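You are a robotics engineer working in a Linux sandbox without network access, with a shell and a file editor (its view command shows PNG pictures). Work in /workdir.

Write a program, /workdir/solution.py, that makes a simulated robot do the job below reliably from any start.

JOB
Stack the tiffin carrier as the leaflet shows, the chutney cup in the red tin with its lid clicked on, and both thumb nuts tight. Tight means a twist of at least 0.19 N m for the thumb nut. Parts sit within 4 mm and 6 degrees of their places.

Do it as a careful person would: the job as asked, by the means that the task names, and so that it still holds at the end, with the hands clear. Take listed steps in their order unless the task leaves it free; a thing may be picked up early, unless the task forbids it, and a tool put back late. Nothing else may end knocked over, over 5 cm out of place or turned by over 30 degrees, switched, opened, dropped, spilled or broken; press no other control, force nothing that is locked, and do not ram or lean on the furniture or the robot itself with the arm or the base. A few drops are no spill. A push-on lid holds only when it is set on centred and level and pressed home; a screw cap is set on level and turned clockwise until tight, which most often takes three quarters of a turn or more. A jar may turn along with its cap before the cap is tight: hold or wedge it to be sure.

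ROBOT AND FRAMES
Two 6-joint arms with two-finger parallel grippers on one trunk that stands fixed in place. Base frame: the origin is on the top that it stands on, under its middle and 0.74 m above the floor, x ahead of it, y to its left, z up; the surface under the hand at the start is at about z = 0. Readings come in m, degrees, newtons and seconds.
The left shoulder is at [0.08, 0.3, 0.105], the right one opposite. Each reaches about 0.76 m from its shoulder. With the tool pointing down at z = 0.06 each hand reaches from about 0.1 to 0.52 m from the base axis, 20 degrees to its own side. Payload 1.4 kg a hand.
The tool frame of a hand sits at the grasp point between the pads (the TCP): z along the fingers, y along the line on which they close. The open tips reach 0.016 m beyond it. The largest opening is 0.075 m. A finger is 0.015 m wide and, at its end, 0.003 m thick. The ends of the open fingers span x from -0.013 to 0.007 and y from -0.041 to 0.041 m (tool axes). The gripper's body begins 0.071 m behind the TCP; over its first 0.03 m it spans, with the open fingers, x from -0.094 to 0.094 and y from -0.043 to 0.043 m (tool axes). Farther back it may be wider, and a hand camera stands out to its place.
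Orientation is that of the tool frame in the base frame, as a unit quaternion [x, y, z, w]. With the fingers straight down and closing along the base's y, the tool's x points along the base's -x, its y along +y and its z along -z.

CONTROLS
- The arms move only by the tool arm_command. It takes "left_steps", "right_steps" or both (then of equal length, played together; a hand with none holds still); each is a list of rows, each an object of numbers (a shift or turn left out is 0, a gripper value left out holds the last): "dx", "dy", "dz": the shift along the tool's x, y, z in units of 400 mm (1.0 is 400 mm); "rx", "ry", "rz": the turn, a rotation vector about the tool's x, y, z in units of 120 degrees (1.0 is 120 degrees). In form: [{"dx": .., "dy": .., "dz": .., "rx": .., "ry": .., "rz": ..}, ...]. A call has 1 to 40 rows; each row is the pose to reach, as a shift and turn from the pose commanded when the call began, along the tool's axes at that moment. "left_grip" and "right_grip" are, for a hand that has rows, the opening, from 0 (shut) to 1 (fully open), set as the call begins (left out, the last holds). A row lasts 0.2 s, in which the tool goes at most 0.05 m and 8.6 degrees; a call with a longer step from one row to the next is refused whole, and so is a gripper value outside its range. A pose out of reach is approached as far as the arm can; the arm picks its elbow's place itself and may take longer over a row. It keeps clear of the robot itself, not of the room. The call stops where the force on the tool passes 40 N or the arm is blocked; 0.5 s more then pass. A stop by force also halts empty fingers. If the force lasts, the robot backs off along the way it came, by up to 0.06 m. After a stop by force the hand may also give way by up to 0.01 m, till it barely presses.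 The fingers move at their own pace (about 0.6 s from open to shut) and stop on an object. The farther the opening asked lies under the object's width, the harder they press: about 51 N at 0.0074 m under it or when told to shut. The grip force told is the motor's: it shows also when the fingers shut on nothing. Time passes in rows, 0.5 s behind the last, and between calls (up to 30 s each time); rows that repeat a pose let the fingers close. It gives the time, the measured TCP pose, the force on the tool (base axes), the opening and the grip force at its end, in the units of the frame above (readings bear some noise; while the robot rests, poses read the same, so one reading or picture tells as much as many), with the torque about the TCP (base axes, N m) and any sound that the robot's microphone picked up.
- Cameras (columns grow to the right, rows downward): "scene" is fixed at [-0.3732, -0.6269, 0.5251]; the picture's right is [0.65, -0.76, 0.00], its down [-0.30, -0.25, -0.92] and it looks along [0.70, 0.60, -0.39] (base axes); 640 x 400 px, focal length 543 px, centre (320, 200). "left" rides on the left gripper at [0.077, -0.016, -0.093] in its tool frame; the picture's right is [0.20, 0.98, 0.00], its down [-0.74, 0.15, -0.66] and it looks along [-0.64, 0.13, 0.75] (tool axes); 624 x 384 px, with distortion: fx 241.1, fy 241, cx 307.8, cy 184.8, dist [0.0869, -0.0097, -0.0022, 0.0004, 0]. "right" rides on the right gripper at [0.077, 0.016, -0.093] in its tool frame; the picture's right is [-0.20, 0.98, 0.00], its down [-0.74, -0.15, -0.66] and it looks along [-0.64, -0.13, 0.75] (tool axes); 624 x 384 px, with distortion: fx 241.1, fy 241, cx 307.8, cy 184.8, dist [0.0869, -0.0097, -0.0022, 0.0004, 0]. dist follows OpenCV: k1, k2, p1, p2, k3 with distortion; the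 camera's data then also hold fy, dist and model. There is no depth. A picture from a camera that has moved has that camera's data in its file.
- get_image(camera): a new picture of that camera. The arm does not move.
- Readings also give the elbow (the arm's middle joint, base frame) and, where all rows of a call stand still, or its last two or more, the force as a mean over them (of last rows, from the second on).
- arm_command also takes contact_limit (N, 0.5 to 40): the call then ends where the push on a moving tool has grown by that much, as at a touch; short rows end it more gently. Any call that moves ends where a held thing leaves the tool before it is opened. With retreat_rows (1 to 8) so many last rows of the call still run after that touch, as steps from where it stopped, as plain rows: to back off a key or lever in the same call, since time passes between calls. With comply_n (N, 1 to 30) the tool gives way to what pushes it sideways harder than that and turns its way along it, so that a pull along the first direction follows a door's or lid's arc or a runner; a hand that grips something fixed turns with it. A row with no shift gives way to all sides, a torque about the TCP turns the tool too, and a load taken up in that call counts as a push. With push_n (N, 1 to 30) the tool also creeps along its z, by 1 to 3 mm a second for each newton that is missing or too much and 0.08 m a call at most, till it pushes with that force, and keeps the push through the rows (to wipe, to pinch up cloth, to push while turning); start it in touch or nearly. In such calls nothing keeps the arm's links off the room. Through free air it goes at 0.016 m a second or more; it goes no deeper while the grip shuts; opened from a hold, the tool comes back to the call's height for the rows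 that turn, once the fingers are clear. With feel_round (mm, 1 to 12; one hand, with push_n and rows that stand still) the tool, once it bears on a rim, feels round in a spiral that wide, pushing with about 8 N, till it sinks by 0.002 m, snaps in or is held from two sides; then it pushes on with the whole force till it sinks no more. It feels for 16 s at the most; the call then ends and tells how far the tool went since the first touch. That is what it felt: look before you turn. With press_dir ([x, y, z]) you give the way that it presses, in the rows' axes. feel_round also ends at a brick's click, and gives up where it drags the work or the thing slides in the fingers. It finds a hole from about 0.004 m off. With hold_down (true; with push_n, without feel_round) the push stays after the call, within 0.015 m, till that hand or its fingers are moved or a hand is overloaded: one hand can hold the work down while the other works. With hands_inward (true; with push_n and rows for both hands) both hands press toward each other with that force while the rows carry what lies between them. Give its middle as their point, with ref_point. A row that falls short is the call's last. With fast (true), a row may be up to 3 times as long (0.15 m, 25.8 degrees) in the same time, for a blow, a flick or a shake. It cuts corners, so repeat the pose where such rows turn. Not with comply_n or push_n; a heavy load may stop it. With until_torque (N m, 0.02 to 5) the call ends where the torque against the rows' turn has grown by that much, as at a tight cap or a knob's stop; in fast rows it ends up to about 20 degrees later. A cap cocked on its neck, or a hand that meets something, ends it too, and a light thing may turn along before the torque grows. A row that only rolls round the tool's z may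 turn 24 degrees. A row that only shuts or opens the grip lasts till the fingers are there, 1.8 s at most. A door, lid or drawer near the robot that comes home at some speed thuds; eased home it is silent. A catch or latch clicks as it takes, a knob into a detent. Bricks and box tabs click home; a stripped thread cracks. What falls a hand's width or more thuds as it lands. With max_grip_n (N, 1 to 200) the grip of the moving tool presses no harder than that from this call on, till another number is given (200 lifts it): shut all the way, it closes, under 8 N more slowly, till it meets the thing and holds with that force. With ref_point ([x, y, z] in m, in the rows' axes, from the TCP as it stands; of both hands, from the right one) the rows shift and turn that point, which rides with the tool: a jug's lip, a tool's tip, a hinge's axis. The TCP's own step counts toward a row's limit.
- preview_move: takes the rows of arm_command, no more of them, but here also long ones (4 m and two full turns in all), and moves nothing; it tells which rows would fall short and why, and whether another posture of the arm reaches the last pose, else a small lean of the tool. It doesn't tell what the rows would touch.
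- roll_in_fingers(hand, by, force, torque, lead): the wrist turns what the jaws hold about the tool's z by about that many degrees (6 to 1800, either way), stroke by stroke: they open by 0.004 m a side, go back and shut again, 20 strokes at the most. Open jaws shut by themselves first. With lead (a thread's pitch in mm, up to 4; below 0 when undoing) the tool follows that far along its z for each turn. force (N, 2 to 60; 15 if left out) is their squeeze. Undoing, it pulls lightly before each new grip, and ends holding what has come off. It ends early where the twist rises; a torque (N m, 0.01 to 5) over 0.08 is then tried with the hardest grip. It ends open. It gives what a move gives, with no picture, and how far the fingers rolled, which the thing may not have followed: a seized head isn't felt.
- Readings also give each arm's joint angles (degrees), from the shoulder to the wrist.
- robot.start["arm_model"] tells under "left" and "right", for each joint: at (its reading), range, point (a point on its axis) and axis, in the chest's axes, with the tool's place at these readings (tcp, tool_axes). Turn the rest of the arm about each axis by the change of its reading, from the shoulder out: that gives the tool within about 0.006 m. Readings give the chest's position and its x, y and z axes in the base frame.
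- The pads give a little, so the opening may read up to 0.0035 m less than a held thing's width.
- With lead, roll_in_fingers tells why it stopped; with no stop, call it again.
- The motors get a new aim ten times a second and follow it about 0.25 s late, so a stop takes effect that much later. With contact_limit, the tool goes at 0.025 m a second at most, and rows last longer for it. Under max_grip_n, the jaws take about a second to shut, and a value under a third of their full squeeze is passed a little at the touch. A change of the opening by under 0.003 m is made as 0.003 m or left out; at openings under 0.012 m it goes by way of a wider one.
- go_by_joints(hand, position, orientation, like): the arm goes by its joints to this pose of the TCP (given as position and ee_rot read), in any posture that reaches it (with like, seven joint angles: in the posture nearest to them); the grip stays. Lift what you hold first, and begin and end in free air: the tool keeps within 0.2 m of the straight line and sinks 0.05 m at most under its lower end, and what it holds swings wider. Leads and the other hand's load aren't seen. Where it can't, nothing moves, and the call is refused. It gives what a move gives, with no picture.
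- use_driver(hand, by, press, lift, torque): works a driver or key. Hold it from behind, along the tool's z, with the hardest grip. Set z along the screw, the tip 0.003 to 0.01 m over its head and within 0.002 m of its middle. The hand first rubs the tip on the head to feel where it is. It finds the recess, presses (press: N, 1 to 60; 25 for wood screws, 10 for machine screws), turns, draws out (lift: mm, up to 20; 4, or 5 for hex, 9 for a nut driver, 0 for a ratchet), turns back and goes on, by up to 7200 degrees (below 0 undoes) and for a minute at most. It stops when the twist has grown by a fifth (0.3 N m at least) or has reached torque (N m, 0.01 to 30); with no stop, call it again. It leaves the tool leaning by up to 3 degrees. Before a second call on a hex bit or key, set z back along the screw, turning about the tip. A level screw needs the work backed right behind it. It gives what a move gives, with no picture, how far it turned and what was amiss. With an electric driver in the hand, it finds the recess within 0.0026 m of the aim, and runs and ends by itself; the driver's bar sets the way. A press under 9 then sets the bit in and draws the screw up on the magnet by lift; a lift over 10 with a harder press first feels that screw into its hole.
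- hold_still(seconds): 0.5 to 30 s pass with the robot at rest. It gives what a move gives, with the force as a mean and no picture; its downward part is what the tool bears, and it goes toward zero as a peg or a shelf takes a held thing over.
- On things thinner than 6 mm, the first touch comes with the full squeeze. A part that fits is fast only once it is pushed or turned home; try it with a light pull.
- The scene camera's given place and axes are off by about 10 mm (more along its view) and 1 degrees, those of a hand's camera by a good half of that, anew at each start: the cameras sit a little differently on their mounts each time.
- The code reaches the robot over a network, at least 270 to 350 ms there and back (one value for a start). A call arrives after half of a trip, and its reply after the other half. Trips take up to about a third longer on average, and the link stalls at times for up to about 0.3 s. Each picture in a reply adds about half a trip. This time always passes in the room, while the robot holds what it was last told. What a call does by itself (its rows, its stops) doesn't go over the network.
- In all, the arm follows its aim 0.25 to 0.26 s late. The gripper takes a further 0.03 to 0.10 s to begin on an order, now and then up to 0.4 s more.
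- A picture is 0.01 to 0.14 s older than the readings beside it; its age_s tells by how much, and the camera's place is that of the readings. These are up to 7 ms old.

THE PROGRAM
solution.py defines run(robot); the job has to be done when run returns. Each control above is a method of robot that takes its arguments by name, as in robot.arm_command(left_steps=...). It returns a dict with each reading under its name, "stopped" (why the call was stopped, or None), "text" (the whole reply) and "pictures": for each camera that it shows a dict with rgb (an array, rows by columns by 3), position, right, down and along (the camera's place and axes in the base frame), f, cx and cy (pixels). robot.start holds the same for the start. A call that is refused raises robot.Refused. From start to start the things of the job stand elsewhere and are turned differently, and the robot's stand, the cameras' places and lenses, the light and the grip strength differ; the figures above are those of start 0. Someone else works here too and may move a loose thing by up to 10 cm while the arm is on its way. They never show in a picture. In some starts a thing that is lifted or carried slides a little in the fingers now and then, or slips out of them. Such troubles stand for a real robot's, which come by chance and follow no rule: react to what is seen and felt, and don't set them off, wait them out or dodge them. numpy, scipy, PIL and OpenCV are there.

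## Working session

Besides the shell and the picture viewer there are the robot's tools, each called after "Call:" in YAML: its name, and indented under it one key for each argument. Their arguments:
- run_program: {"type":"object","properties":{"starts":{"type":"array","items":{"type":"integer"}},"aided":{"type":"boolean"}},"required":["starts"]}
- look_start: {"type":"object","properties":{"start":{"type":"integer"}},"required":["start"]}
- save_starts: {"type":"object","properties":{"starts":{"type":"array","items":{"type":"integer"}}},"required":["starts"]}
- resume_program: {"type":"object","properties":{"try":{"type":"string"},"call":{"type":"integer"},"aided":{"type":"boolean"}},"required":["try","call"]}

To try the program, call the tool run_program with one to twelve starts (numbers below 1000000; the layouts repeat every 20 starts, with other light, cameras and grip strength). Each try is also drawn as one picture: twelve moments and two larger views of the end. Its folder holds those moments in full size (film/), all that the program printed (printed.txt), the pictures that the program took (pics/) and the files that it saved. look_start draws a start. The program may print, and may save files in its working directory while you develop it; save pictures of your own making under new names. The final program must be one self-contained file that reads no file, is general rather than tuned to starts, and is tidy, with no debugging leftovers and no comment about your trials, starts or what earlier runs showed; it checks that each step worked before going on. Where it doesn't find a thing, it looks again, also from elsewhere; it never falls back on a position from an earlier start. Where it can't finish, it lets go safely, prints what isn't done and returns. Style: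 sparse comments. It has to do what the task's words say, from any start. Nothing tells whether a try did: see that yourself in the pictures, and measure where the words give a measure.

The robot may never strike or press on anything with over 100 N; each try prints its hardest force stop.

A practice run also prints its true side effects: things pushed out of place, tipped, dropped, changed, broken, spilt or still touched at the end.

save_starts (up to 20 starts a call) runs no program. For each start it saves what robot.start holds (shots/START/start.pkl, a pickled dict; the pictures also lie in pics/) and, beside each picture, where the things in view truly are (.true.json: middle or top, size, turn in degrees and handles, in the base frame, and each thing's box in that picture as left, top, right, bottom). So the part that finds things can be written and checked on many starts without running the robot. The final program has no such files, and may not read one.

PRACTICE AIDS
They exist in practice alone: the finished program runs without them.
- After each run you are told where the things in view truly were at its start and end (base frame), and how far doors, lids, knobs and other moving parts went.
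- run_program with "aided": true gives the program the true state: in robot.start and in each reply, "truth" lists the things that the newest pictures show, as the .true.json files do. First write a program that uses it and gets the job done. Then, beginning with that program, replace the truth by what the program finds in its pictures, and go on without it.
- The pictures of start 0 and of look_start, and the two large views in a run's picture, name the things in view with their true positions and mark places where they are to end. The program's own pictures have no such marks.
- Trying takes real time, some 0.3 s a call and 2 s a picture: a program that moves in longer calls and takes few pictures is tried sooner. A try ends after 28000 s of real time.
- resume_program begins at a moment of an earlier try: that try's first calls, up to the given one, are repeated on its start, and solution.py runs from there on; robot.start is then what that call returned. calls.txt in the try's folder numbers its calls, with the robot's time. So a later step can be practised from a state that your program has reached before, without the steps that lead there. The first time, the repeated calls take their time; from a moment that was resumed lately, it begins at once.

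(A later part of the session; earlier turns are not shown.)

```bash
cd /workdir; cat src/arm.py src/plan.py
```

```text
# ---------------------------------------------------------------- moving an arm

LAG = np.array([0.38, 0.98, 0.72, 0.92, 0.82, 0.63])  # degrees by which friction holds each joint back
STIFFNESS = np.array([80.0, 80.0, 80.0, 10.0, 10.0, 10.0])
LEAD = np.array([0.0, 0.0, 0.0, 0.8, 0.8, 0.8])  # rows by which the wrist trails the arm
LEVERS = rad([0.45, 0.45, 0.35, 0.27, 0.25, 0.25])
MARGIN = 0.025
WIDEST = 0.075

# millimetres in the tool frame: z, x of each ball, y beyond the pad, radius
FINGER_BALLS = ((11, (3, -4), 1.5, 3), (0, (3, -5, -13), 2, 3.5), (-15, (2, -7, -16, -25), 3, 4.5),
                (-28, (0, -12, -24, -36), 6, 6.5), (-42, (-2, -17, -32, -47), 10, 9), (-57, (-4, -23, -42, -61), 13, 11))
LINK_BALLS = [np.array(balls) for balls in (
    [(0, 0, z, 0.048) for z in np.linspace(0, UPPER_ARM, 6)],
    [(FOREARM[0], 0, z, 0.045) for z in np.linspace(0.02, FOREARM[2], 6)],
    [(0, 0, 0.04, 0.045), (0, 0, WRIST, 0.045)])]


class Setback(Exception):
    """A step went wrong, but may be tried again."""


def hand_balls(side, opening):
    balls = [(x, s * (y + 500 * opening), z, r) for s in (-1, 1) for z, xs, y, r in FINGER_BALLS for x in xs]
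    balls += [(x, y, -83, 23) for x in (-75, -44, -13) for y in (-26, 0, 26)]
    balls += [(-44, 0, -115, 38), (-44, 0, -150, 38), (80, -16 * SIGN[side], -98, 28), (45, 0, -112, 20), (15, 0, -120, 20)]
    return np.array(balls) / 1000


def placed(balls, T):
    """Balls (x, y, z, radius) as they lie at each of the poses T."""
    centres = apply(T, balls[:, :3])
    return np.concatenate([centres, np.broadcast_to(balls[:, 3:], centres.shape[:-1] + (1,))], -1)


def apart(balls, others):
    between = spatial.distance.cdist(balls[..., :3].reshape(-1, 3), others[:, :3]) - others[:, 3]
    return between.min(1).reshape(balls.shape[:-1]) - balls[..., 3]


def span(a, b):
    return norm((a - b) * LEVERS, axis=-1)


def line(a, b, step):
    return np.linspace(a, b, int(span(a, b) / step) + 2)[1:]


class Arm:
    def __init__(self, robot, scene, side):
        self.robot, self.scene, self.side, self.hand = robot, scene, side, scene.hands[side]
        self.aim, self.reading = read_pose(side, robot.start), robot.start
        self.bias, self.other = np.zeros(6), None

    @property
    def q(self):
        return self.hand.linkage.q

    def pose(self):
        return self.hand.tool.pose()

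    def held(self):
        return next((thing for thing in self.scene.things if thing.parent is self.hand.tool), None)

    def balls(self, q, opening=None, load=None):
        """The arm at each of the joint readings q as balls: first its links, then the hand and its load."""
        chain = [self.hand.linkage.base @ link for link in links(self.side, q + self.hand.linkage.bend(q))]
        tool = hand_balls(self.side, self.hand.opening if opening is None else opening)
        if load is None and self.held():
            load = self.held(), self.held().local
        if load:
            tool = np.r_[tool, placed(load[0].balls, load[1])]
        return np.concatenate([placed(b, T) for b, T in zip(LINK_BALLS + [tool], chain[:3] + chain[4:])], -2)

    def room(self, balls, skip=(), alone=False):
        """For each ball, the way to the nearest obstacle."""
        tool = balls[:, sum(map(len, LINK_BALLS)):]
        room = self.scene.room(balls, skip)
        trunk = np.concatenate([balls[:, :4], np.broadcast_to((*arm_root(self.side)[:2], 0.035, 0.055), balls[:, :1].shape)], 1)
        own = norm(tool[:, :, None, :3] - trunk[:, None, :, :3], axis=3) - trunk[:, None, :, 3]
        room[:, -tool.shape[1]:] = np.minimum(room[:, -tool.shape[1]:], own.min(2) - tool[..., 3])
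        return room if alone else np.minimum(room, apart(balls, self.other.balls(self.other.q)))

    def route(self, goal, opening):
        """Joint readings to pass through on a free way to the goal."""
        start = self.q

        def room(q):
            return self.room(self.balls(q, opening)).min(1)

        def passable(a, b):
            q = line(a, b, 0.008)
            need = np.minimum(ends[0] + 0.15 * span(q, start), ends[1] + 0.15 * span(q, goal)) - 0.002
            return (room(q) >= np.minimum(need, MARGIN)).all()

        ends = room(np.array([start, goal]))
        if passable(start, goal):
            return [goal]
        for scatter in (0.6, 1.0, 1.6, 2.2):
            between = start + RANDOM.uniform(-0.2, 1.2, (400, 1)).clip(0, 1) * (goal - start)
            noise = RANDOM.normal(size=(400, 6)) * scatter * (16, 16, 12, 4, 8, 12) - (0, 10 * scatter, 0, 0, 0, 0)
            noise[:, 3] -= noise[:, 1] + noise[:, 2]
            vias = np.clip(between + noise, JOINT_LOW + 4, JOINT_HIGH - 4)
            vias = vias[joint_margin(vias) > 3]
            nodes = np.r_[[start, goal], vias[room(vias) > MARGIN][:80]]
            costs, passed = span(nodes[:, None], nodes) + 0.03, set()
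            for _ in range(250):
                before, way = sparse.csgraph.dijkstra(costs, indices=1, return_predecessors=True)[1], [0]
                if before[0] < 0:
                    break
                while way[-1] != 1:
                    way.append(before[way[-1]])
                for a, b in zip(way, way[1:]):
                    if (a, b) not in passed and not passable(nodes[a], nodes[b]):
                        costs[a, b] = costs[b, a] = 0
                        break
                    passed.add((a, b))
                else:
                    return list(nodes[way[1:]])
        raise Setback("no free way for the %s arm" % self.side)

    def take(self, reading):
        self.reading = reading
        self.scene.read(reading)
        if reading["stopped"] or "out of reach" in reading["text"]:
            self.find_aim()
            raise Setback("the %s arm was stopped: %s" % (self.side, reading["stopped"] or "out of reach"))

    def find_aim(self):
        """After a stop the commanded pose is unknown, so command the one where the tool is."""
        self.aim = read_pose(self.side, self.reading)
        try:
            self.scene.read(self.robot.go_by_joints(
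                hand=self.side, position=self.reading[self.side + "_position"],
                orientation=self.reading[self.side + "_ee_rot"], like=self.reading[self.side + "_joint angles"]))
        except self.robot.Refused as refusal:
            print(refusal)

    def send(self, aims, opening=None, **options):
        """Command a row of tool poses, in as many calls as it takes."""
        poses, scale = [self.aim], np.repeat([0.4, rad(120)], 3)
        for T in aims:
            last, (far, angle) = poses[-1], gap(poses[-1], T)
            n = int(max(far / 0.048, angle / 8.3)) + 1
            poses += [blend(last, T, (i + 1) / n) for i in range(n)]
        del poses[0]
        if opening is not None:
            options[self.side + "_grip"] = float(np.clip(opening / WIDEST, 0, 1))
        while poses:
            rows = np.array([untwist(inv(self.aim) @ T) / scale for T in poses[:40]])
            count = int(np.cumprod(np.abs(rows).max(1) < 0.98).sum())
            options[self.side + "_steps"] = [dict(zip(("dx", "dy", "dz", "rx", "ry", "rz"), row)) for row in rows[:count].tolist()]
            self.aim, poses = poses[count - 1], poses[count:]
            self.take(self.robot.arm_command(**options))

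    def give(self, q, force, point):
        """The joints' give under a force (base axes) on a point of the tool."""
        force = forward(self.side, q)[:3, :3].T @ force
        return deg(joint_rates(self.side, q).T @ np.r_[force, np.cross(point, force)] / STIFFNESS)

    def play(self, path, opening=None, **options):
        """Follow joint readings, one a row, aiming beyond them by what friction and the load will take."""
        held, slack, aims = self.held(), np.zeros(6), []
        steps = np.diff(np.r_[[self.q], path, path[-1:]], axis=0)
        for q, step, ahead in zip(path, steps, steps[1:]):
            slack = np.where(np.abs(step) > 0.01, np.sign(step), slack)
            sag = self.give(q, -held.weight * UP, held.local[:3, 3]) if held else 0
            aims.append(np.clip(q + slack * LAG + ahead * LEAD + self.bias - sag, JOINT_LOW - 1, JOINT_HIGH + 1))
        self.send(forward(self.side, np.array(aims)), opening, **options)
        debug("play", self, path[-1], slack)

    def travel(self, goal, opening=None):
        corners = np.array([self.q] + self.route(goal, max(self.hand.opening, opening or 0)))
        along = np.r_[0, np.cumsum(span(corners[1:], corners[:-1]))]
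        t = np.linspace(0, 1, int(along[-1] / 0.026) + 4)[1:]
        t = (t - 0.12 * np.sin(2 * np.pi * t)) * along[-1]
        self.play(np.array([np.interp(np.r_[t, t[-1]], along, joint) for joint in corners.T]).T, opening)

    def joints_for(self, T):
        q = self.hand.joints_for(T)
        if np.min(joint_margin(q)) < 0:
            raise Setback("out of the %s arm's reach" % self.side)
        return q

    def slide(self, T, speed, rest=2, opening=None):
        """Go straight to T; joints that would hardly move are left where they are."""
        start = self.pose()
        far, angle = gap(start, T)
        path = self.joints_for(np.array([blend(start, T, t) for t in np.linspace(0, 1, int(max(far, angle / 300) / speed / 0.2) + 2)[1:]]))
        path = np.where(np.abs(path - self.q).max(0) < 0.06, self.q, path)
        self.play(np.r_[path, np.repeat(path[-1:], rest, 0)], opening)

    def settle(self, T):
        """Come to T exactly: back off, then return slowly the way that a descent from there goes."""
        goal = self.joints_for(T)
        down = goal - self.hand.joints_for(raised(T, 0.004))
        way = np.where(np.abs(down) > 0.05, np.sign(down), (1, 1, 1, -1, -1, 1))
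        back = goal - np.nan_to_num(down) - way * (0.4, 0.4, 0.4, 0.8, 0.8, 0.8)
        self.play(np.r_[line(self.q, back, 0.012), [back] * 2, np.linspace(back, goal, 8)[1:], [goal] * 3])
        self.bias += np.clip(0.8 * (goal - self.q), -0.7, 0.7)

    def grip(self, opening, force=200):
        self.send([self.aim], opening, max_grip_n=force)
        return self.hand.opening

    def look(self):
        return self.scene.see(self.side, self.robot.get_image(camera=self.side)["pictures"][self.side])


# ---------------------------------------------------------------- planning

LEANS = np.arange(-60, 61, 5.0)
HOVER = 0.1


class Hold:
    """The ways to hold a thing: tool poses in its frame, by turn about its axis and by style."""

    def __init__(self, styles, awkward, turns, width, play, force):
        self.poses = turn("z", np.arange(turns)[:, None] * 360 / turns) @ styles
        self.awkward, self.width, self.gape, self.force = awkward, width, min(width + 2 * play, WIDEST), force
        self.loose = max(width + 0.007, 0.013)


def by_wall():
    styles = [shift(0, s * TIN_RADIUS, TIN_HEIGHT - 0.006) @ leaning(LEANS) @ shift(0.004, 0, -0.002) for s in (-1, 1)]
    return Hold(np.concatenate(styles), np.tile(LEANS, 2), 48, 0.002, 0.011, 200)


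def by_sides(radius, lowest, play, force):
    """Across an upright cylinder, with the fingertips going no lower than lowest."""
    drop = np.maximum(*(x * np.sin(rad(LEANS)) + z * np.cos(rad(LEANS)) for x, z in ((0.0055, 0.0025), (-0.008, -0.0025))))
    return Hold(shift(0, 0, lowest + drop) @ leaning(LEANS) @ shift(-0.001, 0, -0.0135), LEANS, 48, 2 * radius, play, force)


def by_bar():
    lean, tilt = (a.ravel() for a in np.meshgrid(LEANS, np.arange(-55, 56, 5.0)))
    styles = shift(0, 0, 0.034) @ turn("x", tilt) @ leaning(lean) @ shift(0.002, 0, -0.004)
    return Hold(styles, np.hypot(lean, tilt), 2, 0.0134, 0.009, 200)


def strain(arm, poses, rise, opening, skip=(), load=None):
    """How poorly the arm stands at each pose and can rise from it; infinite where it can't."""
    shape, poses = poses.shape[:-2], poses.reshape(-1, 4, 4)
    q = arm.hand.joints_for(poses)
    margin = np.minimum(joint_margin(q), joint_margin(arm.hand.joints_for(raised(poses, rise))))
    cost, able = np.full(len(poses), np.inf), margin > 3
    if able.any():
        room = arm.room(arm.balls(q[able], opening, load), skip, alone=True)
        tight = ((0.012 - room).clip(0) ** 2).sum(1) / 0.012 ** 2
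        cost[able] = np.where(room.min(1) > 0, tight + ((12 - margin[able]).clip(0) / 8) ** 2, np.inf)
    return cost.reshape(shape)


def sight(eyes, targets, seen):
    """What cameras at eyes tell about the shift and turn of a thing whose points they see."""
    rays = targets - eyes[:, None]
    length = norm(rays, axis=2, keepdims=True)
    across = (np.eye(3) - rays[..., None] * rays[..., None, :] / length[..., None] ** 2) * (seen[..., None] / length ** 2)[..., None]
    J = np.concatenate([np.broadcast_to(np.eye(3), (len(targets), 3, 3)), np.cross(UP, targets - targets.mean(0))[..., None] / ROD], 2)
    return (J.swapaxes(1, 2) @ across @ J).sum(1)


def in_view(arm, tools, targets, blinds):
    cameras = tools @ arm.hand.camera.local
    seen = arm.hand.lens.shows(apply(inv(cameras), targets), 45)
    own = apply(inv(tools), targets).reshape(-1, 3)
    seen &= ~hand_shape(arm.side, arm.hand.opening).hides(own, arm.hand.camera.local[:3, 3], 0.011).reshape(seen.shape)
    for shape, T in blinds:
        for k, target in enumerate(apply(inv(T), targets)):
            seen[:, k] &= ~shape.hides(apply(inv(T), cameras[:, :3, 3]), target, 0.001)
    return cameras[:, :3, 3], seen


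def vantage(arm, targets, blinds=(), avoid=None, known=0.0, near=0.15, far=0.34):
    """Joint readings from which the arm's camera adds most to what is known of the targets."""
    n, centre = 6000, targets.mean(0)
    heading = deg(np.arctan2(*(centre - arm_root(arm.side))[1::-1]))
    tools = turn("z", heading + RANDOM.uniform(-90, 90, n)) @ leaning(RANDOM.uniform(0, 100, n)) @ turn("z", RANDOM.uniform(-180, 180, n))
    rays = np.c_[RANDOM.uniform(-0.7, 0.7, n), RANDOM.uniform(-0.5, 0.2, n), np.ones(n)]
    points = apply(arm.hand.camera.local, rays / norm(rays, axis=1, keepdims=True) * RANDOM.uniform(near, far, (n, 1)))
    tools[:, :3, 3] = centre - np.einsum("nij,nj->ni", tools[:, :3, :3], points)
    q, tools = np.r_[[arm.q], arm.hand.joints_for(tools)], np.r_[[arm.pose()], tools]
    able = joint_margin(q) > 4
    q, (eyes, seen) = q[able], in_view(arm, tools[able], targets, blinds)
    doubt = np.sqrt(np.trace(inv(sight(eyes, targets, seen) + known + 2 * np.eye(4)), axis1=1, axis2=2))
    cost = doubt * (2 - seen.mean(1)) * (1 + 0.25 * span(q, arm.q))
    for batch in np.array_split(np.argsort(cost), len(cost) // 100 + 1):
        balls = arm.balls(q[batch])
        room = arm.room(balls) if avoid is None else np.minimum(arm.room(balls), apart(balls, avoid))
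        free = batch[(room.min(1) > MARGIN + 0.008) & seen[batch].any(1)]
        if len(free):
            debug("vantage", arm, q[free[0]], doubt[free[0]], seen[free[0]], eyes[free[0]] - centre)
            return q[free[0]]
    raise Setback("no place from which the %s hand could look" % arm.side)
```

```bash
cd /workdir; cat src/job.py src/dev.py
```

```text
# ---------------------------------------------------------------- the job

# joint readings of the left arm that overlook its side of the table
OVERVIEWS = np.array([(0, -15, 85, 82, 0, 0), (-25, -15, 85, 82, 0, 0), (30, -20, 87, 82, 30, -100),
                      (0, -15, 85, 82, 35, -100), (-15, -10, 85, 82, -35, 100), (-42, -5, 85, 80, -35, 100)], float)
MIRROR = {"left": np.ones(6), "right": np.array([-1, 1, 1, 1, -1, -1])}
OVER_RODS = ROD_TOP + 0.012


class Step:
    """A thing to set on a base: at x and the height seat in the base's frame, first able to touch it at the height mouth."""

    def __init__(self, thing, hold, base, seat, mouth, eye=0.0, x=0.0):
        self.thing, self.hold, self.base, self.seat, self.mouth, self.x = thing, hold, base, seat, mouth, x
        self.keys = np.array([(-ROD, 0, eye), (ROD, 0, eye)] if thing.eared else [(0, 0, eye)])
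        self.spin = 0.0

    def place(self, height, spin=None):
        return self.base.pose() @ shift(self.x, 0, height) @ turn("z", self.spin if spin is None else spin)

    def tool(self, height, spin=None):
        return self.place(height, spin) @ inv(self.thing.local)

    def top(self):
        return OVER_RODS - self.base.pose()[2, 3]

    def spins(self):
        return np.arange(0, 360, 180 if self.thing.eared else 7.5)

    def offsets(self):
        """How far the thing's key points lie beside their places, and at which heights the thing stands there."""
        points = apply(inv(self.place(0)) @ self.thing.pose(), self.keys) - self.keys
        return norm(points[:, :2], axis=1), points[:, 2]


class Job:
    def __init__(self, robot):
        self.robot, self.scene = robot, Scene(robot.start)
        self.arms = left, right = [Arm(robot, self.scene, side) for side in SIDES]
        left.other, right.other = right, left

    def look(self, arm):
        seen = arm.look()
        for thing in self.scene.things:
            if thing.parent is None and thing.misses and self.scene.find(thing, self.scene.album[-1:], 0.7):
                if self.scene.track(self.scene.album[-1], thing):
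                    seen.append(thing)
        return seen

    def survey(self):
        scene = self.scene
        for arm in self.arms:
            arm.play(line(arm.q, np.array([0, -5, 95, 82, 0, 0]), 0.025))
        for i, view in enumerate(OVERVIEWS):
            for arm in self.arms:
                try:
                    arm.travel(view * MIRROR[arm.side], 0.0 if i == 1 else WIDEST)
                except Setback:
                    continue
                self.look(arm)
                for thing in scene.tins + [scene.lid, scene.frame]:
                    if not thing.known() and scene.find(thing, scene.album[-1:], 0.7):
                        scene.track(scene.album[-1], thing)
            if i == 4:
                self.rest(self.arms[1])
        for thing in scene.things:
            if not thing.known():
                scene.find(thing, scene.album)
        scene.review(scene.things, scene.album)
        scene.fence()

    def rest(self, arm):
        arm.travel(OVERVIEWS[0] * MIRROR[arm.side])

    def search(self, thing):
        raise Setback("the %s wasn't found" % thing.name)

    def choose(self, step):
        """The arm and the hold that suit best both where the thing lies and where it goes."""
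        thing, hold, options = step.thing, step.hold, []
        for arm in self.arms:
            take = strain(arm, thing.pose() @ hold.poses, 0.075, hold.gape, [thing]) + (hold.awkward / 50) ** 2
            give = strain(arm, step.place(step.seat, 0) @ hold.poses, step.top() - step.seat, hold.loose, [thing])
            cost = take + np.min([np.roll(give, -round(spin * len(give) / 360), 0) for spin in step.spins()], 0)
            options.append((cost.min(), arm, hold.poses.reshape(-1, 4, 4)[cost.argmin()]))
        cost, arm, grasp = min(options, key=lambda option: option[0])
        if np.isinf(cost):
            raise Setback("no hand can take the %s to its place" % thing.name)
        return arm, grasp

    def column(self, arm, low, high, opening):
        poses = raised(low, np.linspace(0, high[2, 3] - low[2, 3], 5))
        return arm.balls(arm.joints_for(poses), opening).reshape(-1, 4)

    def pick(self, step):
        thing, hold = step.thing, step.hold
        arm, grasp = self.choose(step)
        low = thing.pose() @ grasp
        high = raised(low, HOVER - low[2, 3])
        if apart(arm.other.balls(arm.other.q), self.column(arm, low, high, hold.gape)).min() < MARGIN + 0.01:
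            self.rest(arm.other)
        arm.travel(arm.joints_for(high), hold.gape)
        thing.loosen(spread_of(1.5, 0, 0, 1.5 * thing.eared))
        if thing not in self.look(arm):
            thing.found = False
            raise Setback("the %s isn't where it was" % thing.name)
        if gap(low, thing.pose() @ grasp)[0] > 0.012:
            raise Setback("the %s has been moved" % thing.name)
        arm.settle(raised(thing.pose() @ grasp, 0.03))
        self.look(arm)
        arm.slide(thing.pose() @ grasp, 0.03)
        debug("grasp", arm, thing, grasp)
        opening = arm.grip(0, hold.force)
        thing.reset(arm.hand.tool, shift(0, (inv(grasp) - inv(arm.pose()) @ thing.pose())[1, 3], 0) @ inv(arm.pose()) @ thing.pose(),
                    spread_of(2, 2, 3, 3 if thing.eared else 0.3))
        debug("gripped", arm, thing, grasp)
        arm.slide(raised(arm.pose(), HOVER - arm.pose()[2, 3]), 0.06)
        self.watch(arm, thing)
        debug("lifted", arm, thing, grasp)
        return arm

    def watch(self, arm, thing):
        """Look how the thing lies in the hand."""
        thing.loosen(spread_of(0.5, 0.5, 0.5, 0.5 * thing.eared))
        if thing not in self.look(arm):
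            thing.loosen(spread_of(5, 5, 7, 7 * thing.eared))
            if not self.scene.track(self.scene.album[-1], thing):
                raise Setback("the %s isn't seen in the hand" % thing.name)

    def bring(self, arm, step):
        """Post the other hand where it sees most, and carry the thing over its place."""
        thing, spins = step.thing, step.spins()
        step.spin = spins[strain(arm, step.tool(step.seat, spins), step.top() - step.seat, step.hold.loose).argmin()]
        poised = step.tool(step.mouth + 0.005)
        reach = ROD if thing.eared else thing.radius
        targets = apply(step.place(step.mouth + step.keys[0, 2]), [(x, 0, z) for x in (-reach, reach) for z in (-0.012, 0.005)])
        blinds = [(thing.shape, step.place(step.mouth + 0.005))] if thing.eared else [(self.scene.tins[3].shape, self.scene.tins[3].pose())]
        eyes, seen = in_view(arm, poised[None], targets, blinds)
        blinds.append((hand_shape(arm.side, arm.hand.opening), poised))
        column = self.column(arm, step.tool(step.seat), step.tool(step.top() + 0.02), step.hold.loose)
        arm.other.travel(vantage(arm.other, targets, blinds, column, sight(eyes, targets, seen)))
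        step.base.loosen(spread_of(1, 0, 0, 1))
        self.look(arm.other)
        arm.travel(arm.joints_for(step.tool(step.top())))

    def inspect(self, arm, step):
        self.watch(arm, step.thing)
        self.look(arm.other)
        debug("inspect", arm, step)
        return step.offsets()

    def align(self, arm, step, height, tolerance):
        for _ in range(6):
            arm.settle(step.tool(height))
            beside, heights = self.inspect(arm, step)
            if beside.max() < tolerance and np.abs(heights - height).max() < 0.003:
                return

    def insert(self, arm, step):
        if self.inspect(arm, step)[0].max() > 0.004:
            self.align(arm, step, step.top(), 0.003)
        for attempt in range(5):
            arm.slide(step.tool(step.mouth + 0.012), 0.04, 0)
            self.align(arm, step, step.mouth + 0.005, 0.0007)
            depth = max(step.mouth - 0.008, step.seat - 0.001)
            arm.slide(raised(arm.pose(), depth - step.offsets()[1].mean()), 0.008)
            step.thing.loosen(spread_of(1.5, 2, 3, 1))
            self.scene.frame.loosen(spread_of(1, 0.3, 0.5, 0.5))
            beside, heights = self.inspect(arm, step)
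            if heights.max() < step.mouth - 0.003:
                return
        raise Setback("the %s doesn't go in" % step.thing.name)

    def lower(self, arm, step):
        frame = self.scene.frame
        arm.slide(step.tool(step.seat + 0.012), 0.04, 0)
        arm.slide(step.tool(step.seat - 0.003), 0.012)
        step.thing.loosen(spread_of(2, 2, 3, 2))
        frame.loosen(spread_of(3, 0.3, 1, 2))
        self.inspect(arm, step)
        arm.grip(step.hold.loose)
        step.thing.attach(frame)
        step.thing.loosen(spread_of(1, 2, 2, 1))
        frame.loosen(spread_of(1.5, 0.3, 0.5, 1))
        arm.slide(raised(arm.pose(), step.top() - step.seat), 0.06)
        self.look(arm)
        self.look(arm.other)
        debug("inspect", arm, step)

    def put(self, step):
        arm = self.pick(step)
        self.bring(arm, step)
        self.insert(arm, step)
        self.lower(arm, step)

    def steps(self):
        scene = self.scene
        steps = [Step(tin, by_wall(), scene.frame, 0.004 + i * TIN_PITCH, ROD_TOP - TIN_EYE, TIN_EYE) for i, tin in enumerate(scene.tins)]
        steps += [Step(scene.cup, by_sides(CUP_RADIUS, 0.011, 0.008, 20), scene.tins[3], TIN_FLOOR, 0.0146),
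                  Step(scene.cap, by_sides(CAP_RADIUS, 0.0015, 0.008, 15), scene.cup, 0.019, CUP_HEIGHT),
                  Step(scene.lid, by_sides(0.0105, 0.0105, 0.009, 200), scene.frame, 0.169, ROD_TOP - 0.006, 0.006),
                  Step(scene.handle, by_bar(), scene.frame, 0.194, ROD_TOP)]
        return steps

    def run(self):
        self.survey()
        for step in self.steps():
            debug("step", step)
            self.put(step)

import pickle, traceback, sys
np.set_printoptions(precision=1,suppress=True,linewidth=220)
class Logger:
    def __init__(s,robot):
        s._r=robot;s.start=robot.start;s.Refused=robot.Refused;s.log=[('start',{},robot.start,None)];s.note=None;s.truth=[];s.time=0
    def __getattr__(s,n):
        f=getattr(s._r,n)
        def call(**k):
            r=f(**k)
            r2=dict(r);s.time=r.get('time_s',s.time)
            if r.get('truth'):s.truth=r['truth']
            for l in r['text'].split('\n'):
                if 'sound' in l or 'heard' in l or 'click' in l or 'thud' in l: say('TEXT',l)
            if r.get('pictures'):
                r2['pictures']={c:dict(p,rgb=cv2.imencode('.png',p['rgb'])[1]) for c,p in r['pictures'].items()}
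            s.log.append((n,k,r2,s.note));s.note=None
            return r
        return call
    def save(s):
        pickle.dump(s.log,open('log.pkl','wb'));pickle.dump(DOTS,open('dots.pkl','wb'));pickle.dump(FITS,open('fits.pkl','wb'));open('trace.txt','w').write('\n'.join(TRACE))
TN={'tiffin frame':'frame','tiffin handle':'handle','chutney cup lid':'cup lid'}
TRACE=[];DOTS={};FITS=[]
def say(*a):
    TRACE.append(f'{len(LG.log)-1:4d} {LG.time:6.1f} '+' '.join(map(str,a)))
def tru(thing):
    c=[t for t in LG.truth if TN.get(t['name'],t['name'].replace('tiffin tin','tin'))==thing.name or(t['name']=='thumb nut' and 'nut' in thing.name)]
    if not c:return None
    t=min(c,key=lambda t:norm(thing.pose()[:2,3]-t['centre'][:2]))
    return [round(1000*x) for x in (*t['centre'][:2],*t['foot_top_z'])]+[round(t['yaw']),t['tilt']]
def six(T):return untwist(T)*np.r_[[1000]*3,[57.3]*3]
def est(t):T=t.pose();return np.r_[T[:3,3]*1000,yaw_of(T),tilt_of(T)]
def debug(kind,*a):
    if kind in('track','fingers'):
        p,t,m=a[:3]
        if m.amount>8:
            DOTS.setdefault(len(LG.log)-1,[]).append((t.name if t else 'fingers',p.project(apply(m.pose(),m.points)).astype(np.float16),m.quality,m.amount,m.surprise))
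            FITS.append(dict(call=len(LG.log)-1,side=p.side,name=t.name if t else 'fingers',start=m.start,cov=inv(m.prior),C=m.pose(),q=m.quality,n=m.amount,camera=getattr(p,'camera',None),openings={k:h.opening for k,h in JOB.scene.hands.items()},others=[(next((x.name for x in JOB.scene.things if x.shape is sh),None) or next(k for k in SIDES if p.shapes[k] is sh),D) for sh,D in m.others]))
            if m.quality<.45 or m.surprise>30:say('  miss',p.side,t.name if t else 'fingers',f'n={m.amount:.0f} q={m.quality:.2f} s={m.surprise:.0f}')
    elif kind=='find':pass
    elif kind=='step':snapshot(a[0].thing.name)
    elif kind=='play':
        arm,q,slack=a;e=arm.q-q;say('  play',arm.side[0],np.round(q),'err',np.array2string(e,precision=2),'s',slack.astype(int),'mm',(forward(arm.side,arm.q)-forward(arm.side,q))[:3,3]*1000,'bias',np.array2string(arm.bias,precision=2))
    elif kind=='vantage':say('vantage',a[0].side,f'doubt {a[2]:.2f}',a[3].astype(int),a[4]*1000)
    elif kind in('grasp','gripped','lifted'):
        arm,t,g=a;say(kind,arm.side,t.name,'off',six(inv(g)@inv(t.pose())@arm.pose()),f'lean {180-tilt_of(g):.0f} open {arm.hand.opening*1000:.1f}',est(t),tru(t))
    elif kind=='inspect':
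        arm,s=a;C,G=s.thing.seen_from(s.base);sd=np.sqrt(np.diag(G@s.thing.tracker.cov@G.T))*np.r_[[1000]*3,[57.3]*3]
        say('inspect',s.thing.name,'rel',six(inv(s.place(0))@s.thing.pose()),'sd',sd,'keys',np.ravel(s.offsets())*1000,'| est',est(s.thing),tru(s.thing),'| base',est(s.base),tru(s.base))
    else:say(kind,*a)
def run(robot):
    global LG
    LG=Logger(robot)
    try: main(LG)
    except Exception: traceback.print_exc(file=sys.stdout,limit=-4);say(traceback.format_exc())
    finally: LG.save()
def snapshot(tag):
    sc=JOB.scene;N=sc.tracker.nodes
    d=dict(cov=sc.tracker.cov,limits=sc.limits,nodes=[{k:(('node',N.index(v)) if isinstance(v,Node) else v) for k,v in vars(n).items() if k in('parent','local','q','first','errors','found','misses','votes','ruled_out','spin')} for n in N],
        hands={s:dict(mount=h.mount,opening=h.opening,finger_fits=h.finger_fits) for s,h in sc.hands.items()},arms=[dict(aim=a.aim,bias=a.bias) for a in JOB.arms],lens={s:vars(h.lens) for s,h in sc.hands.items()})
    pickle.dump(d,open(f'snap_{len(LG.log)-1+OFFSET}.pkl','wb'));say('SNAP',tag,len(LG.log)-1+OFFSET)
OFFSET=0
def resume(robot,folder,call):
    global JOB,OFFSET
    OFFSET=call;d=pickle.load(open(f'/workdir/runs/{folder}/snap_{call}.pkl','rb'))
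    first=folder
    st=pickle.load(open('/workdir/shots/%d/start.pkl'%(int(folder.split('start')[1])%20),'rb'));robot.start=st
    JOB=Job(robot);sc=JOB.scene;N=sc.tracker.nodes;sc.tracker.cov=d['cov'];sc.limits=d['limits']
    for n,v in zip(N,d['nodes']):
        for k,x in v.items():setattr(n,k,N[x[1]] if isinstance(x,tuple) and x and x[0]=='node' else x)
        if isinstance(n,Linkage):n.correct(0)
    for s,h in sc.hands.items():vars(h).update(d['hands'][s]);vars(h.lens).update(d['lens'][s])
    for a,v in zip(JOB.arms,d['arms']):vars(a).update(v)
    return JOB
def main(robot):
    global JOB
    JOB=Job(robot);JOB.run()
```

```bash
cd /workdir; cat src/scene.py
```

```text
# ---------------------------------------------------------------- the scene

DRIFT = spread_of(0.7, 0.7, 0.15, 0.15)
JITTER = spread_of(0.1, 0.1, 0.06, 0.06)
FLOOR = spread_of(0.15, 0.15, 0.25, 0.15)
SLACK = spread_of(0.8, 0.8, 0.5, 0.5)
YAWS = np.arange(-90, 90, 2.5)


class Hand:
    def __init__(self, tracker, side, start):
        data, read = start["pictures"][side], read_pose(side, start)
        self.side, self.lens, self.mount = side, Lens(data), inv(read) @ camera_pose(data)
        self.linkage = Linkage(tracker, side, inverse(side, read))
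        self.tool = Node(tracker, self.linkage, np.eye(4), DRIFT)
        self.camera = Node(tracker, self.tool, self.mount, spread_of(3.5, 7, 0.4, 0.4))
        self.opening, self.finger_fits = start[side + "_opening"], []

    def moved_to(self, q):
        keep = np.exp(-norm(q - self.linkage.q) / 60)
        self.linkage.move_to(q)
        self.tool.local = twist(keep * untwist(self.tool.local))
        self.tool.loosen(DRIFT * np.sqrt(1 - keep ** 2), keep)

    def joints_for(self, T):
        """The joint readings at which the tool truly stands at T."""
        q = inverse(self.side, inv(self.linkage.base) @ T @ inv(self.tool.local))
        return q - self.linkage.bend(q - self.linkage.errors[:6])

    def pose_at(self, q):
        return self.linkage.base @ forward(self.side, q + self.linkage.bend(q)) @ self.tool.local


class Thing(Node):
    def __init__(self, tracker, name, shape, radius, height, mark, weight, eared=True):
        super().__init__(tracker, None, np.eye(4), FLOOR)
        self.name, self.shape, self.radius, self.height, self.mark = name, shape, radius, height, mark
        self.weight, self.eared, self.floor = weight, eared, 0.0 if name == "frame" else TRAY
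        self.found, self.misses, self.votes, self.ruled_out = False, 0, np.zeros(len(YAWS)), []
        edge = shape.points[::len(shape.points) // 50 + 1]
        self.balls = np.c_[edge, np.full(len(edge), 0.002)]

    def known(self):
        return self.found

    def yaw_known(self):
        rivals = np.abs(wrap(YAWS - YAWS[self.votes.argmax()], 180)) > 10
        return not self.eared or self.name == "handle" or self.votes.max() - self.votes[rivals].max() > 12

    def template(self, yaw):
        """Points and normals of the outline that gives it away from above."""
        if self.name == "handle":
            points = [(x, y) for x in np.linspace(-0.074, 0.074, 20) for y in (-0.0108, 0.0108)]
            points += [(x, y) for x in (-0.078, 0.078) for y in np.linspace(-0.007, 0.007, 6)]
            R = turn("z", yaw)[:2, :2]
            return np.array(points) @ R.T, np.repeat([(0, 1), (1, 0)], (40, 12), 0) @ R.T
        a = np.arange(40) * np.pi / 20
        normals = np.c_[np.cos(a), np.sin(a)]
        return normals * self.radius, normals


class Scene:
    def __init__(self, start):
        self.tracker = tracker = Tracker()
        self.hands = {side: Hand(tracker, side, start) for side in SIDES}
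        self.tins = [Thing(tracker, colour + " tin", tin_shape(colour), TIN_RADIUS, TIN_HEIGHT, TIN_HEIGHT, 0.9)
                     for colour in ("green", "blue", "yellow", "red")]
        self.cap = Thing(tracker, "cup lid", cap_shape(), CAP_RADIUS, CAP_HEIGHT, CAP_HEIGHT, 0.05, False)
        self.frame = Thing(tracker, "frame", frame_shape(), 0.057, ROD_TOP, 0.0083, 2.0)
        self.lid = Thing(tracker, "tiffin lid", lid_shape(), 0.0553, 0.0251, 0.0086, 0.7)
        self.handle = Thing(tracker, "handle", handle_shape(), 0.03, 0.041, 0.004, 0.5)
        self.cup = Thing(tracker, "chutney cup", cup_shape(), CUP_RADIUS, CUP_HEIGHT, CUP_HEIGHT, 0.2, False)
        self.nuts = [Thing(tracker, name + " thumb nut", nut_shape(), NUT_RADIUS, NUT_HEIGHT, NUT_HEIGHT, 0.2, False)
                     for name in ("first", "second")]
        self.things = self.tins + [self.cap, self.lid, self.frame, self.handle, self.cup] + self.nuts
        self.album, self.limits = [], (np.inf, np.inf)

    def read(self, reading):
        for side, hand in self.hands.items():
            hand.moved_to(inverse(side, read_pose(side, reading)))
            hand.opening = reading[side + "_opening"]

    def room(self, balls, skip=()):
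        """For each ball, the way to the table, the camera pole, the nearest thing or what stands behind the things."""
        x, y, z, radius = np.moveaxis(balls, -1, 0)
        limit = np.where(y > self.frame.pose()[1, 3] - 0.1, *self.limits)
        behind = np.maximum(limit + 0.3 * z - x, z - 0.29)
        room = np.minimum.reduce([z - TRAY, np.hypot(x, y) - 0.065, behind]) - radius
        for thing in self.things:
            if thing.known() and thing not in skip and not any(thing.parent is hand.tool for hand in self.hands.values()):
                T = thing.pose()
                near = (np.hypot(x - T[0, 3], y - T[1, 3]) < 0.12 + radius) & (z < T[2, 3] + thing.height + 0.04 + radius)
                room[near] = np.minimum(room[near], thing.shape.distance(apply(inv(T), balls[near][:, :3])) - radius[near])
        return room

    def fence(self):
        """Keep the arms from going beyond the farthest things, where the leaflet and other things stand."""
        places = np.array([thing.pose()[:2, 3] + (thing.radius, 0) for thing in self.things if thing.known()])
        left = places[:, 1] >= self.frame.pose()[1, 3]
        self.limits = max(places[left, 0]) + 0.02, max(places[:, 0]) + 0.06

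    def place(self, picture):
        """Where the picture's camera and the two hands were, by what is known of the arms now."""
        tools = {side: hand.pose_at(picture.joints[side]) for side, hand in self.hands.items()}
        picture.camera = tools[picture.side] @ self.hands[picture.side].camera.local
        picture.hands = [(picture.shapes[side], inv(picture.camera) @ tools[side]) for side in SIDES]

    def match(self, picture, thing, T, cov, reach=np.inf):
        back, others = inv(picture.camera), list(picture.hands)
        for other in self.things:
            D = back @ other.pose()
            if other is not thing and other.known() and unit(D[:3, 3]) @ unit((back @ T)[:3, 3]) > 0.4:
                others.append((other.shape, D))
        return Match(picture, thing.shape, back @ T, cov + np.diag(FLOOR ** 2), others, reach)

    def fit_fingers(self, picture, hand):
        """The fingers in the picture tell how the camera sits on the hand."""
        state = "open" if hand.opening > 0.07 else "shut" if hand.opening < 0.001 else None
        if state and hand.finger_fits.count(state) < 2 and not any(t.parent is hand.tool for t in self.things):
            hand.finger_fits.append(state)
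            C, G = hand.tool.seen_from(hand.camera)
            match = Match(picture, picture.shapes[hand.side], C, G @ self.tracker.cov @ G.T + np.diag(FLOOR ** 2), [])
            debug("fingers", picture, None, match)
            if match.quality > 0.6:
                self.tracker.absorb_match(G, match, spread_of(0.2, 0.3, 0.15, 0.15))

    def see(self, side, data):
        """Take in a picture of a hand's camera; returns the things that it shows where they were expected."""
        hand, picture = self.hands[side], Picture(data)
        hand.moved_to(inverse(side, camera_pose(data) @ inv(hand.mount)))
        hand.tool.loosen(JITTER)
        picture.side, picture.joints = side, {s: other.linkage.q for s, other in self.hands.items()}
        picture.shapes = {s: hand_shape(s, other.opening) for s, other in self.hands.items()}
        self.album = self.album[-11:] + [picture]
        self.fit_fingers(picture, hand)
        return [thing for thing in self.things if thing.known() and self.track(picture, thing)]

    def review(self, things, pictures):
        """Track things through earlier pictures, taken since they last moved."""
        now = {side: hand.linkage.q for side, hand in self.hands.items()}
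        for picture in pictures:
            self.hands[picture.side].moved_to(picture.joints[picture.side])
            for thing in things:
                if thing.known():
                    self.track(picture, thing)
        for side, hand in self.hands.items():
            hand.moved_to(now[side])

    def track(self, picture, thing):
        self.place(picture)
        C, G = thing.seen_from(self.hands[picture.side].camera)
        if norm(C[:3, 3]) > 0.55:
            return False
        match = self.match(picture, thing, thing.pose(), 1.5 * G @ self.tracker.cov @ G.T + np.diag(SLACK ** 2))
        debug("track", picture, thing, match)
        if match.amount < 8 or match.quality < 0.45 or match.surprise > 30:
            thing.misses += match.amount > 15 and match.quality < 0.4
            return False
        self.tracker.absorb_match(G, match, FLOOR)
        thing.misses = 0
        if not thing.yaw_known():
            self.place(picture)
            thing.votes = thing.votes + self.yaw_support(picture, thing, thing.pose())
            change = wrap(YAWS[thing.votes.argmax()] - yaw_of(thing.pose()), 180)
            if abs(change) > 3:
                thing.local = thing.local @ turn("z", change)
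                thing.loosen(spread_of(0.3, 0, 0, 3), np.r_[np.ones(5), 0])
        return True

    def yaw_support(self, picture, thing, T):
        """How well the picture shows the ears of a thing that lies at T, for each of YAWS."""
        support = []
        for yaw in YAWS:
            C = inv(picture.camera) @ T @ turn("z", yaw - yaw_of(T))
            points, normals, weights = picture.trace(thing.shape, C, picture.hands, beyond=0.058)
            pixels = picture.project(apply(C, points))
            support.append(sum(picture.edges.support(pixels, normals, reach) for reach in (1, 3)) @ weights)
        return np.array(support)

    def candidates(self, picture, thing):
        plan = picture.plan_view(thing.floor + thing.mark)
        pad, yaws = 45, range(0, 180, 5) if thing is self.handle else [0]
        padded, (rows, columns) = np.pad(plan, ((0, 0), (pad, pad), (pad, pad))), plan.shape[1:]
        best, which = np.zeros((2, rows, columns), np.int16)
        for yaw in yaws:
            points, normals = thing.template(yaw)
            score = np.zeros_like(best)
            for k, (u, v) in zip(bin_of(normals), np.round(points / CELL).astype(int) + pad):
                score += padded[k, v:v + rows, u:u + columns]
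            best, which = np.maximum(best, score), np.where(score > best, yaw, which)
        peaks = np.argwhere((best == ndimage.maximum_filter(best, 9)) & (best > 12 * len(points)))
        found = []
        for v, u in peaks[np.argsort(-best[tuple(peaks.T)])][:40]:
            T = standing(*GRID[v, u], thing.floor, which[v, u])
            taken = [(other.pose(), 0.8 * (other.radius + thing.radius)) for other in self.things
                     if other.known() and other is not thing and other.parent is None] + thing.ruled_out
            if (all(norm((place - T)[:2, 3]) > room for place, room in taken)
                    and picture.colour_match(thing.shape, inv(picture.camera) @ T, []) > 0.3):
                found.append(T)
        return found[:4]

    def find(self, thing, pictures, least=0.0):
        """Search the pictures for a thing that lies loose; all that show a place have a say on it."""
        camera, found = self.hands[pictures[-1].side].camera.jacobian(), []
        tilt = 0.5 + deg(np.sqrt(np.trace((camera @ self.tracker.cov @ camera.T)[3:, 3:]) / 3))
        cov = np.diag(spread_of(4 * tilt, 3 * tilt, tilt, 4 if thing.eared else 0.5) ** 2)
        for picture in pictures:
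            self.place(picture)
        for picture in pictures:
            for T in self.candidates(picture, thing):
                if any(gap(T, other)[0] < 0.008 for _, other in found):
                    continue
                match = self.match(picture, thing, T, cov, 4)
                if thing.eared and thing is not self.handle and match.quality > 0.25:
                    yaw = YAWS[self.yaw_support(picture, thing, picture.camera @ match.pose()).argmax()]
                    T = standing(*T[:3, 3], yaw)
                    match = self.match(picture, thing, T, cov, 4)
                if match.amount > 10 and match.quality > 0.5 and match.colour > 0.5:
                    views = [match] + [self.match(p, thing, T, cov) for p in pictures if p is not picture]
                    found.append((sum(view.evidence() for view in views), T))
                    debug("find", picture, thing, match, T, found[-1][0])
        evidence, T = max(found, key=lambda f: f[0], default=(0, None))
        if evidence > least:
            thing.reset(None, T, spread_of(5 * tilt, 0.3 if thing is self.frame else 1, 0.4, 4 if thing.eared else 0.5))
            thing.found, thing.misses, thing.votes = True, 0, np.zeros(len(YAWS))
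        return evidence > least
```

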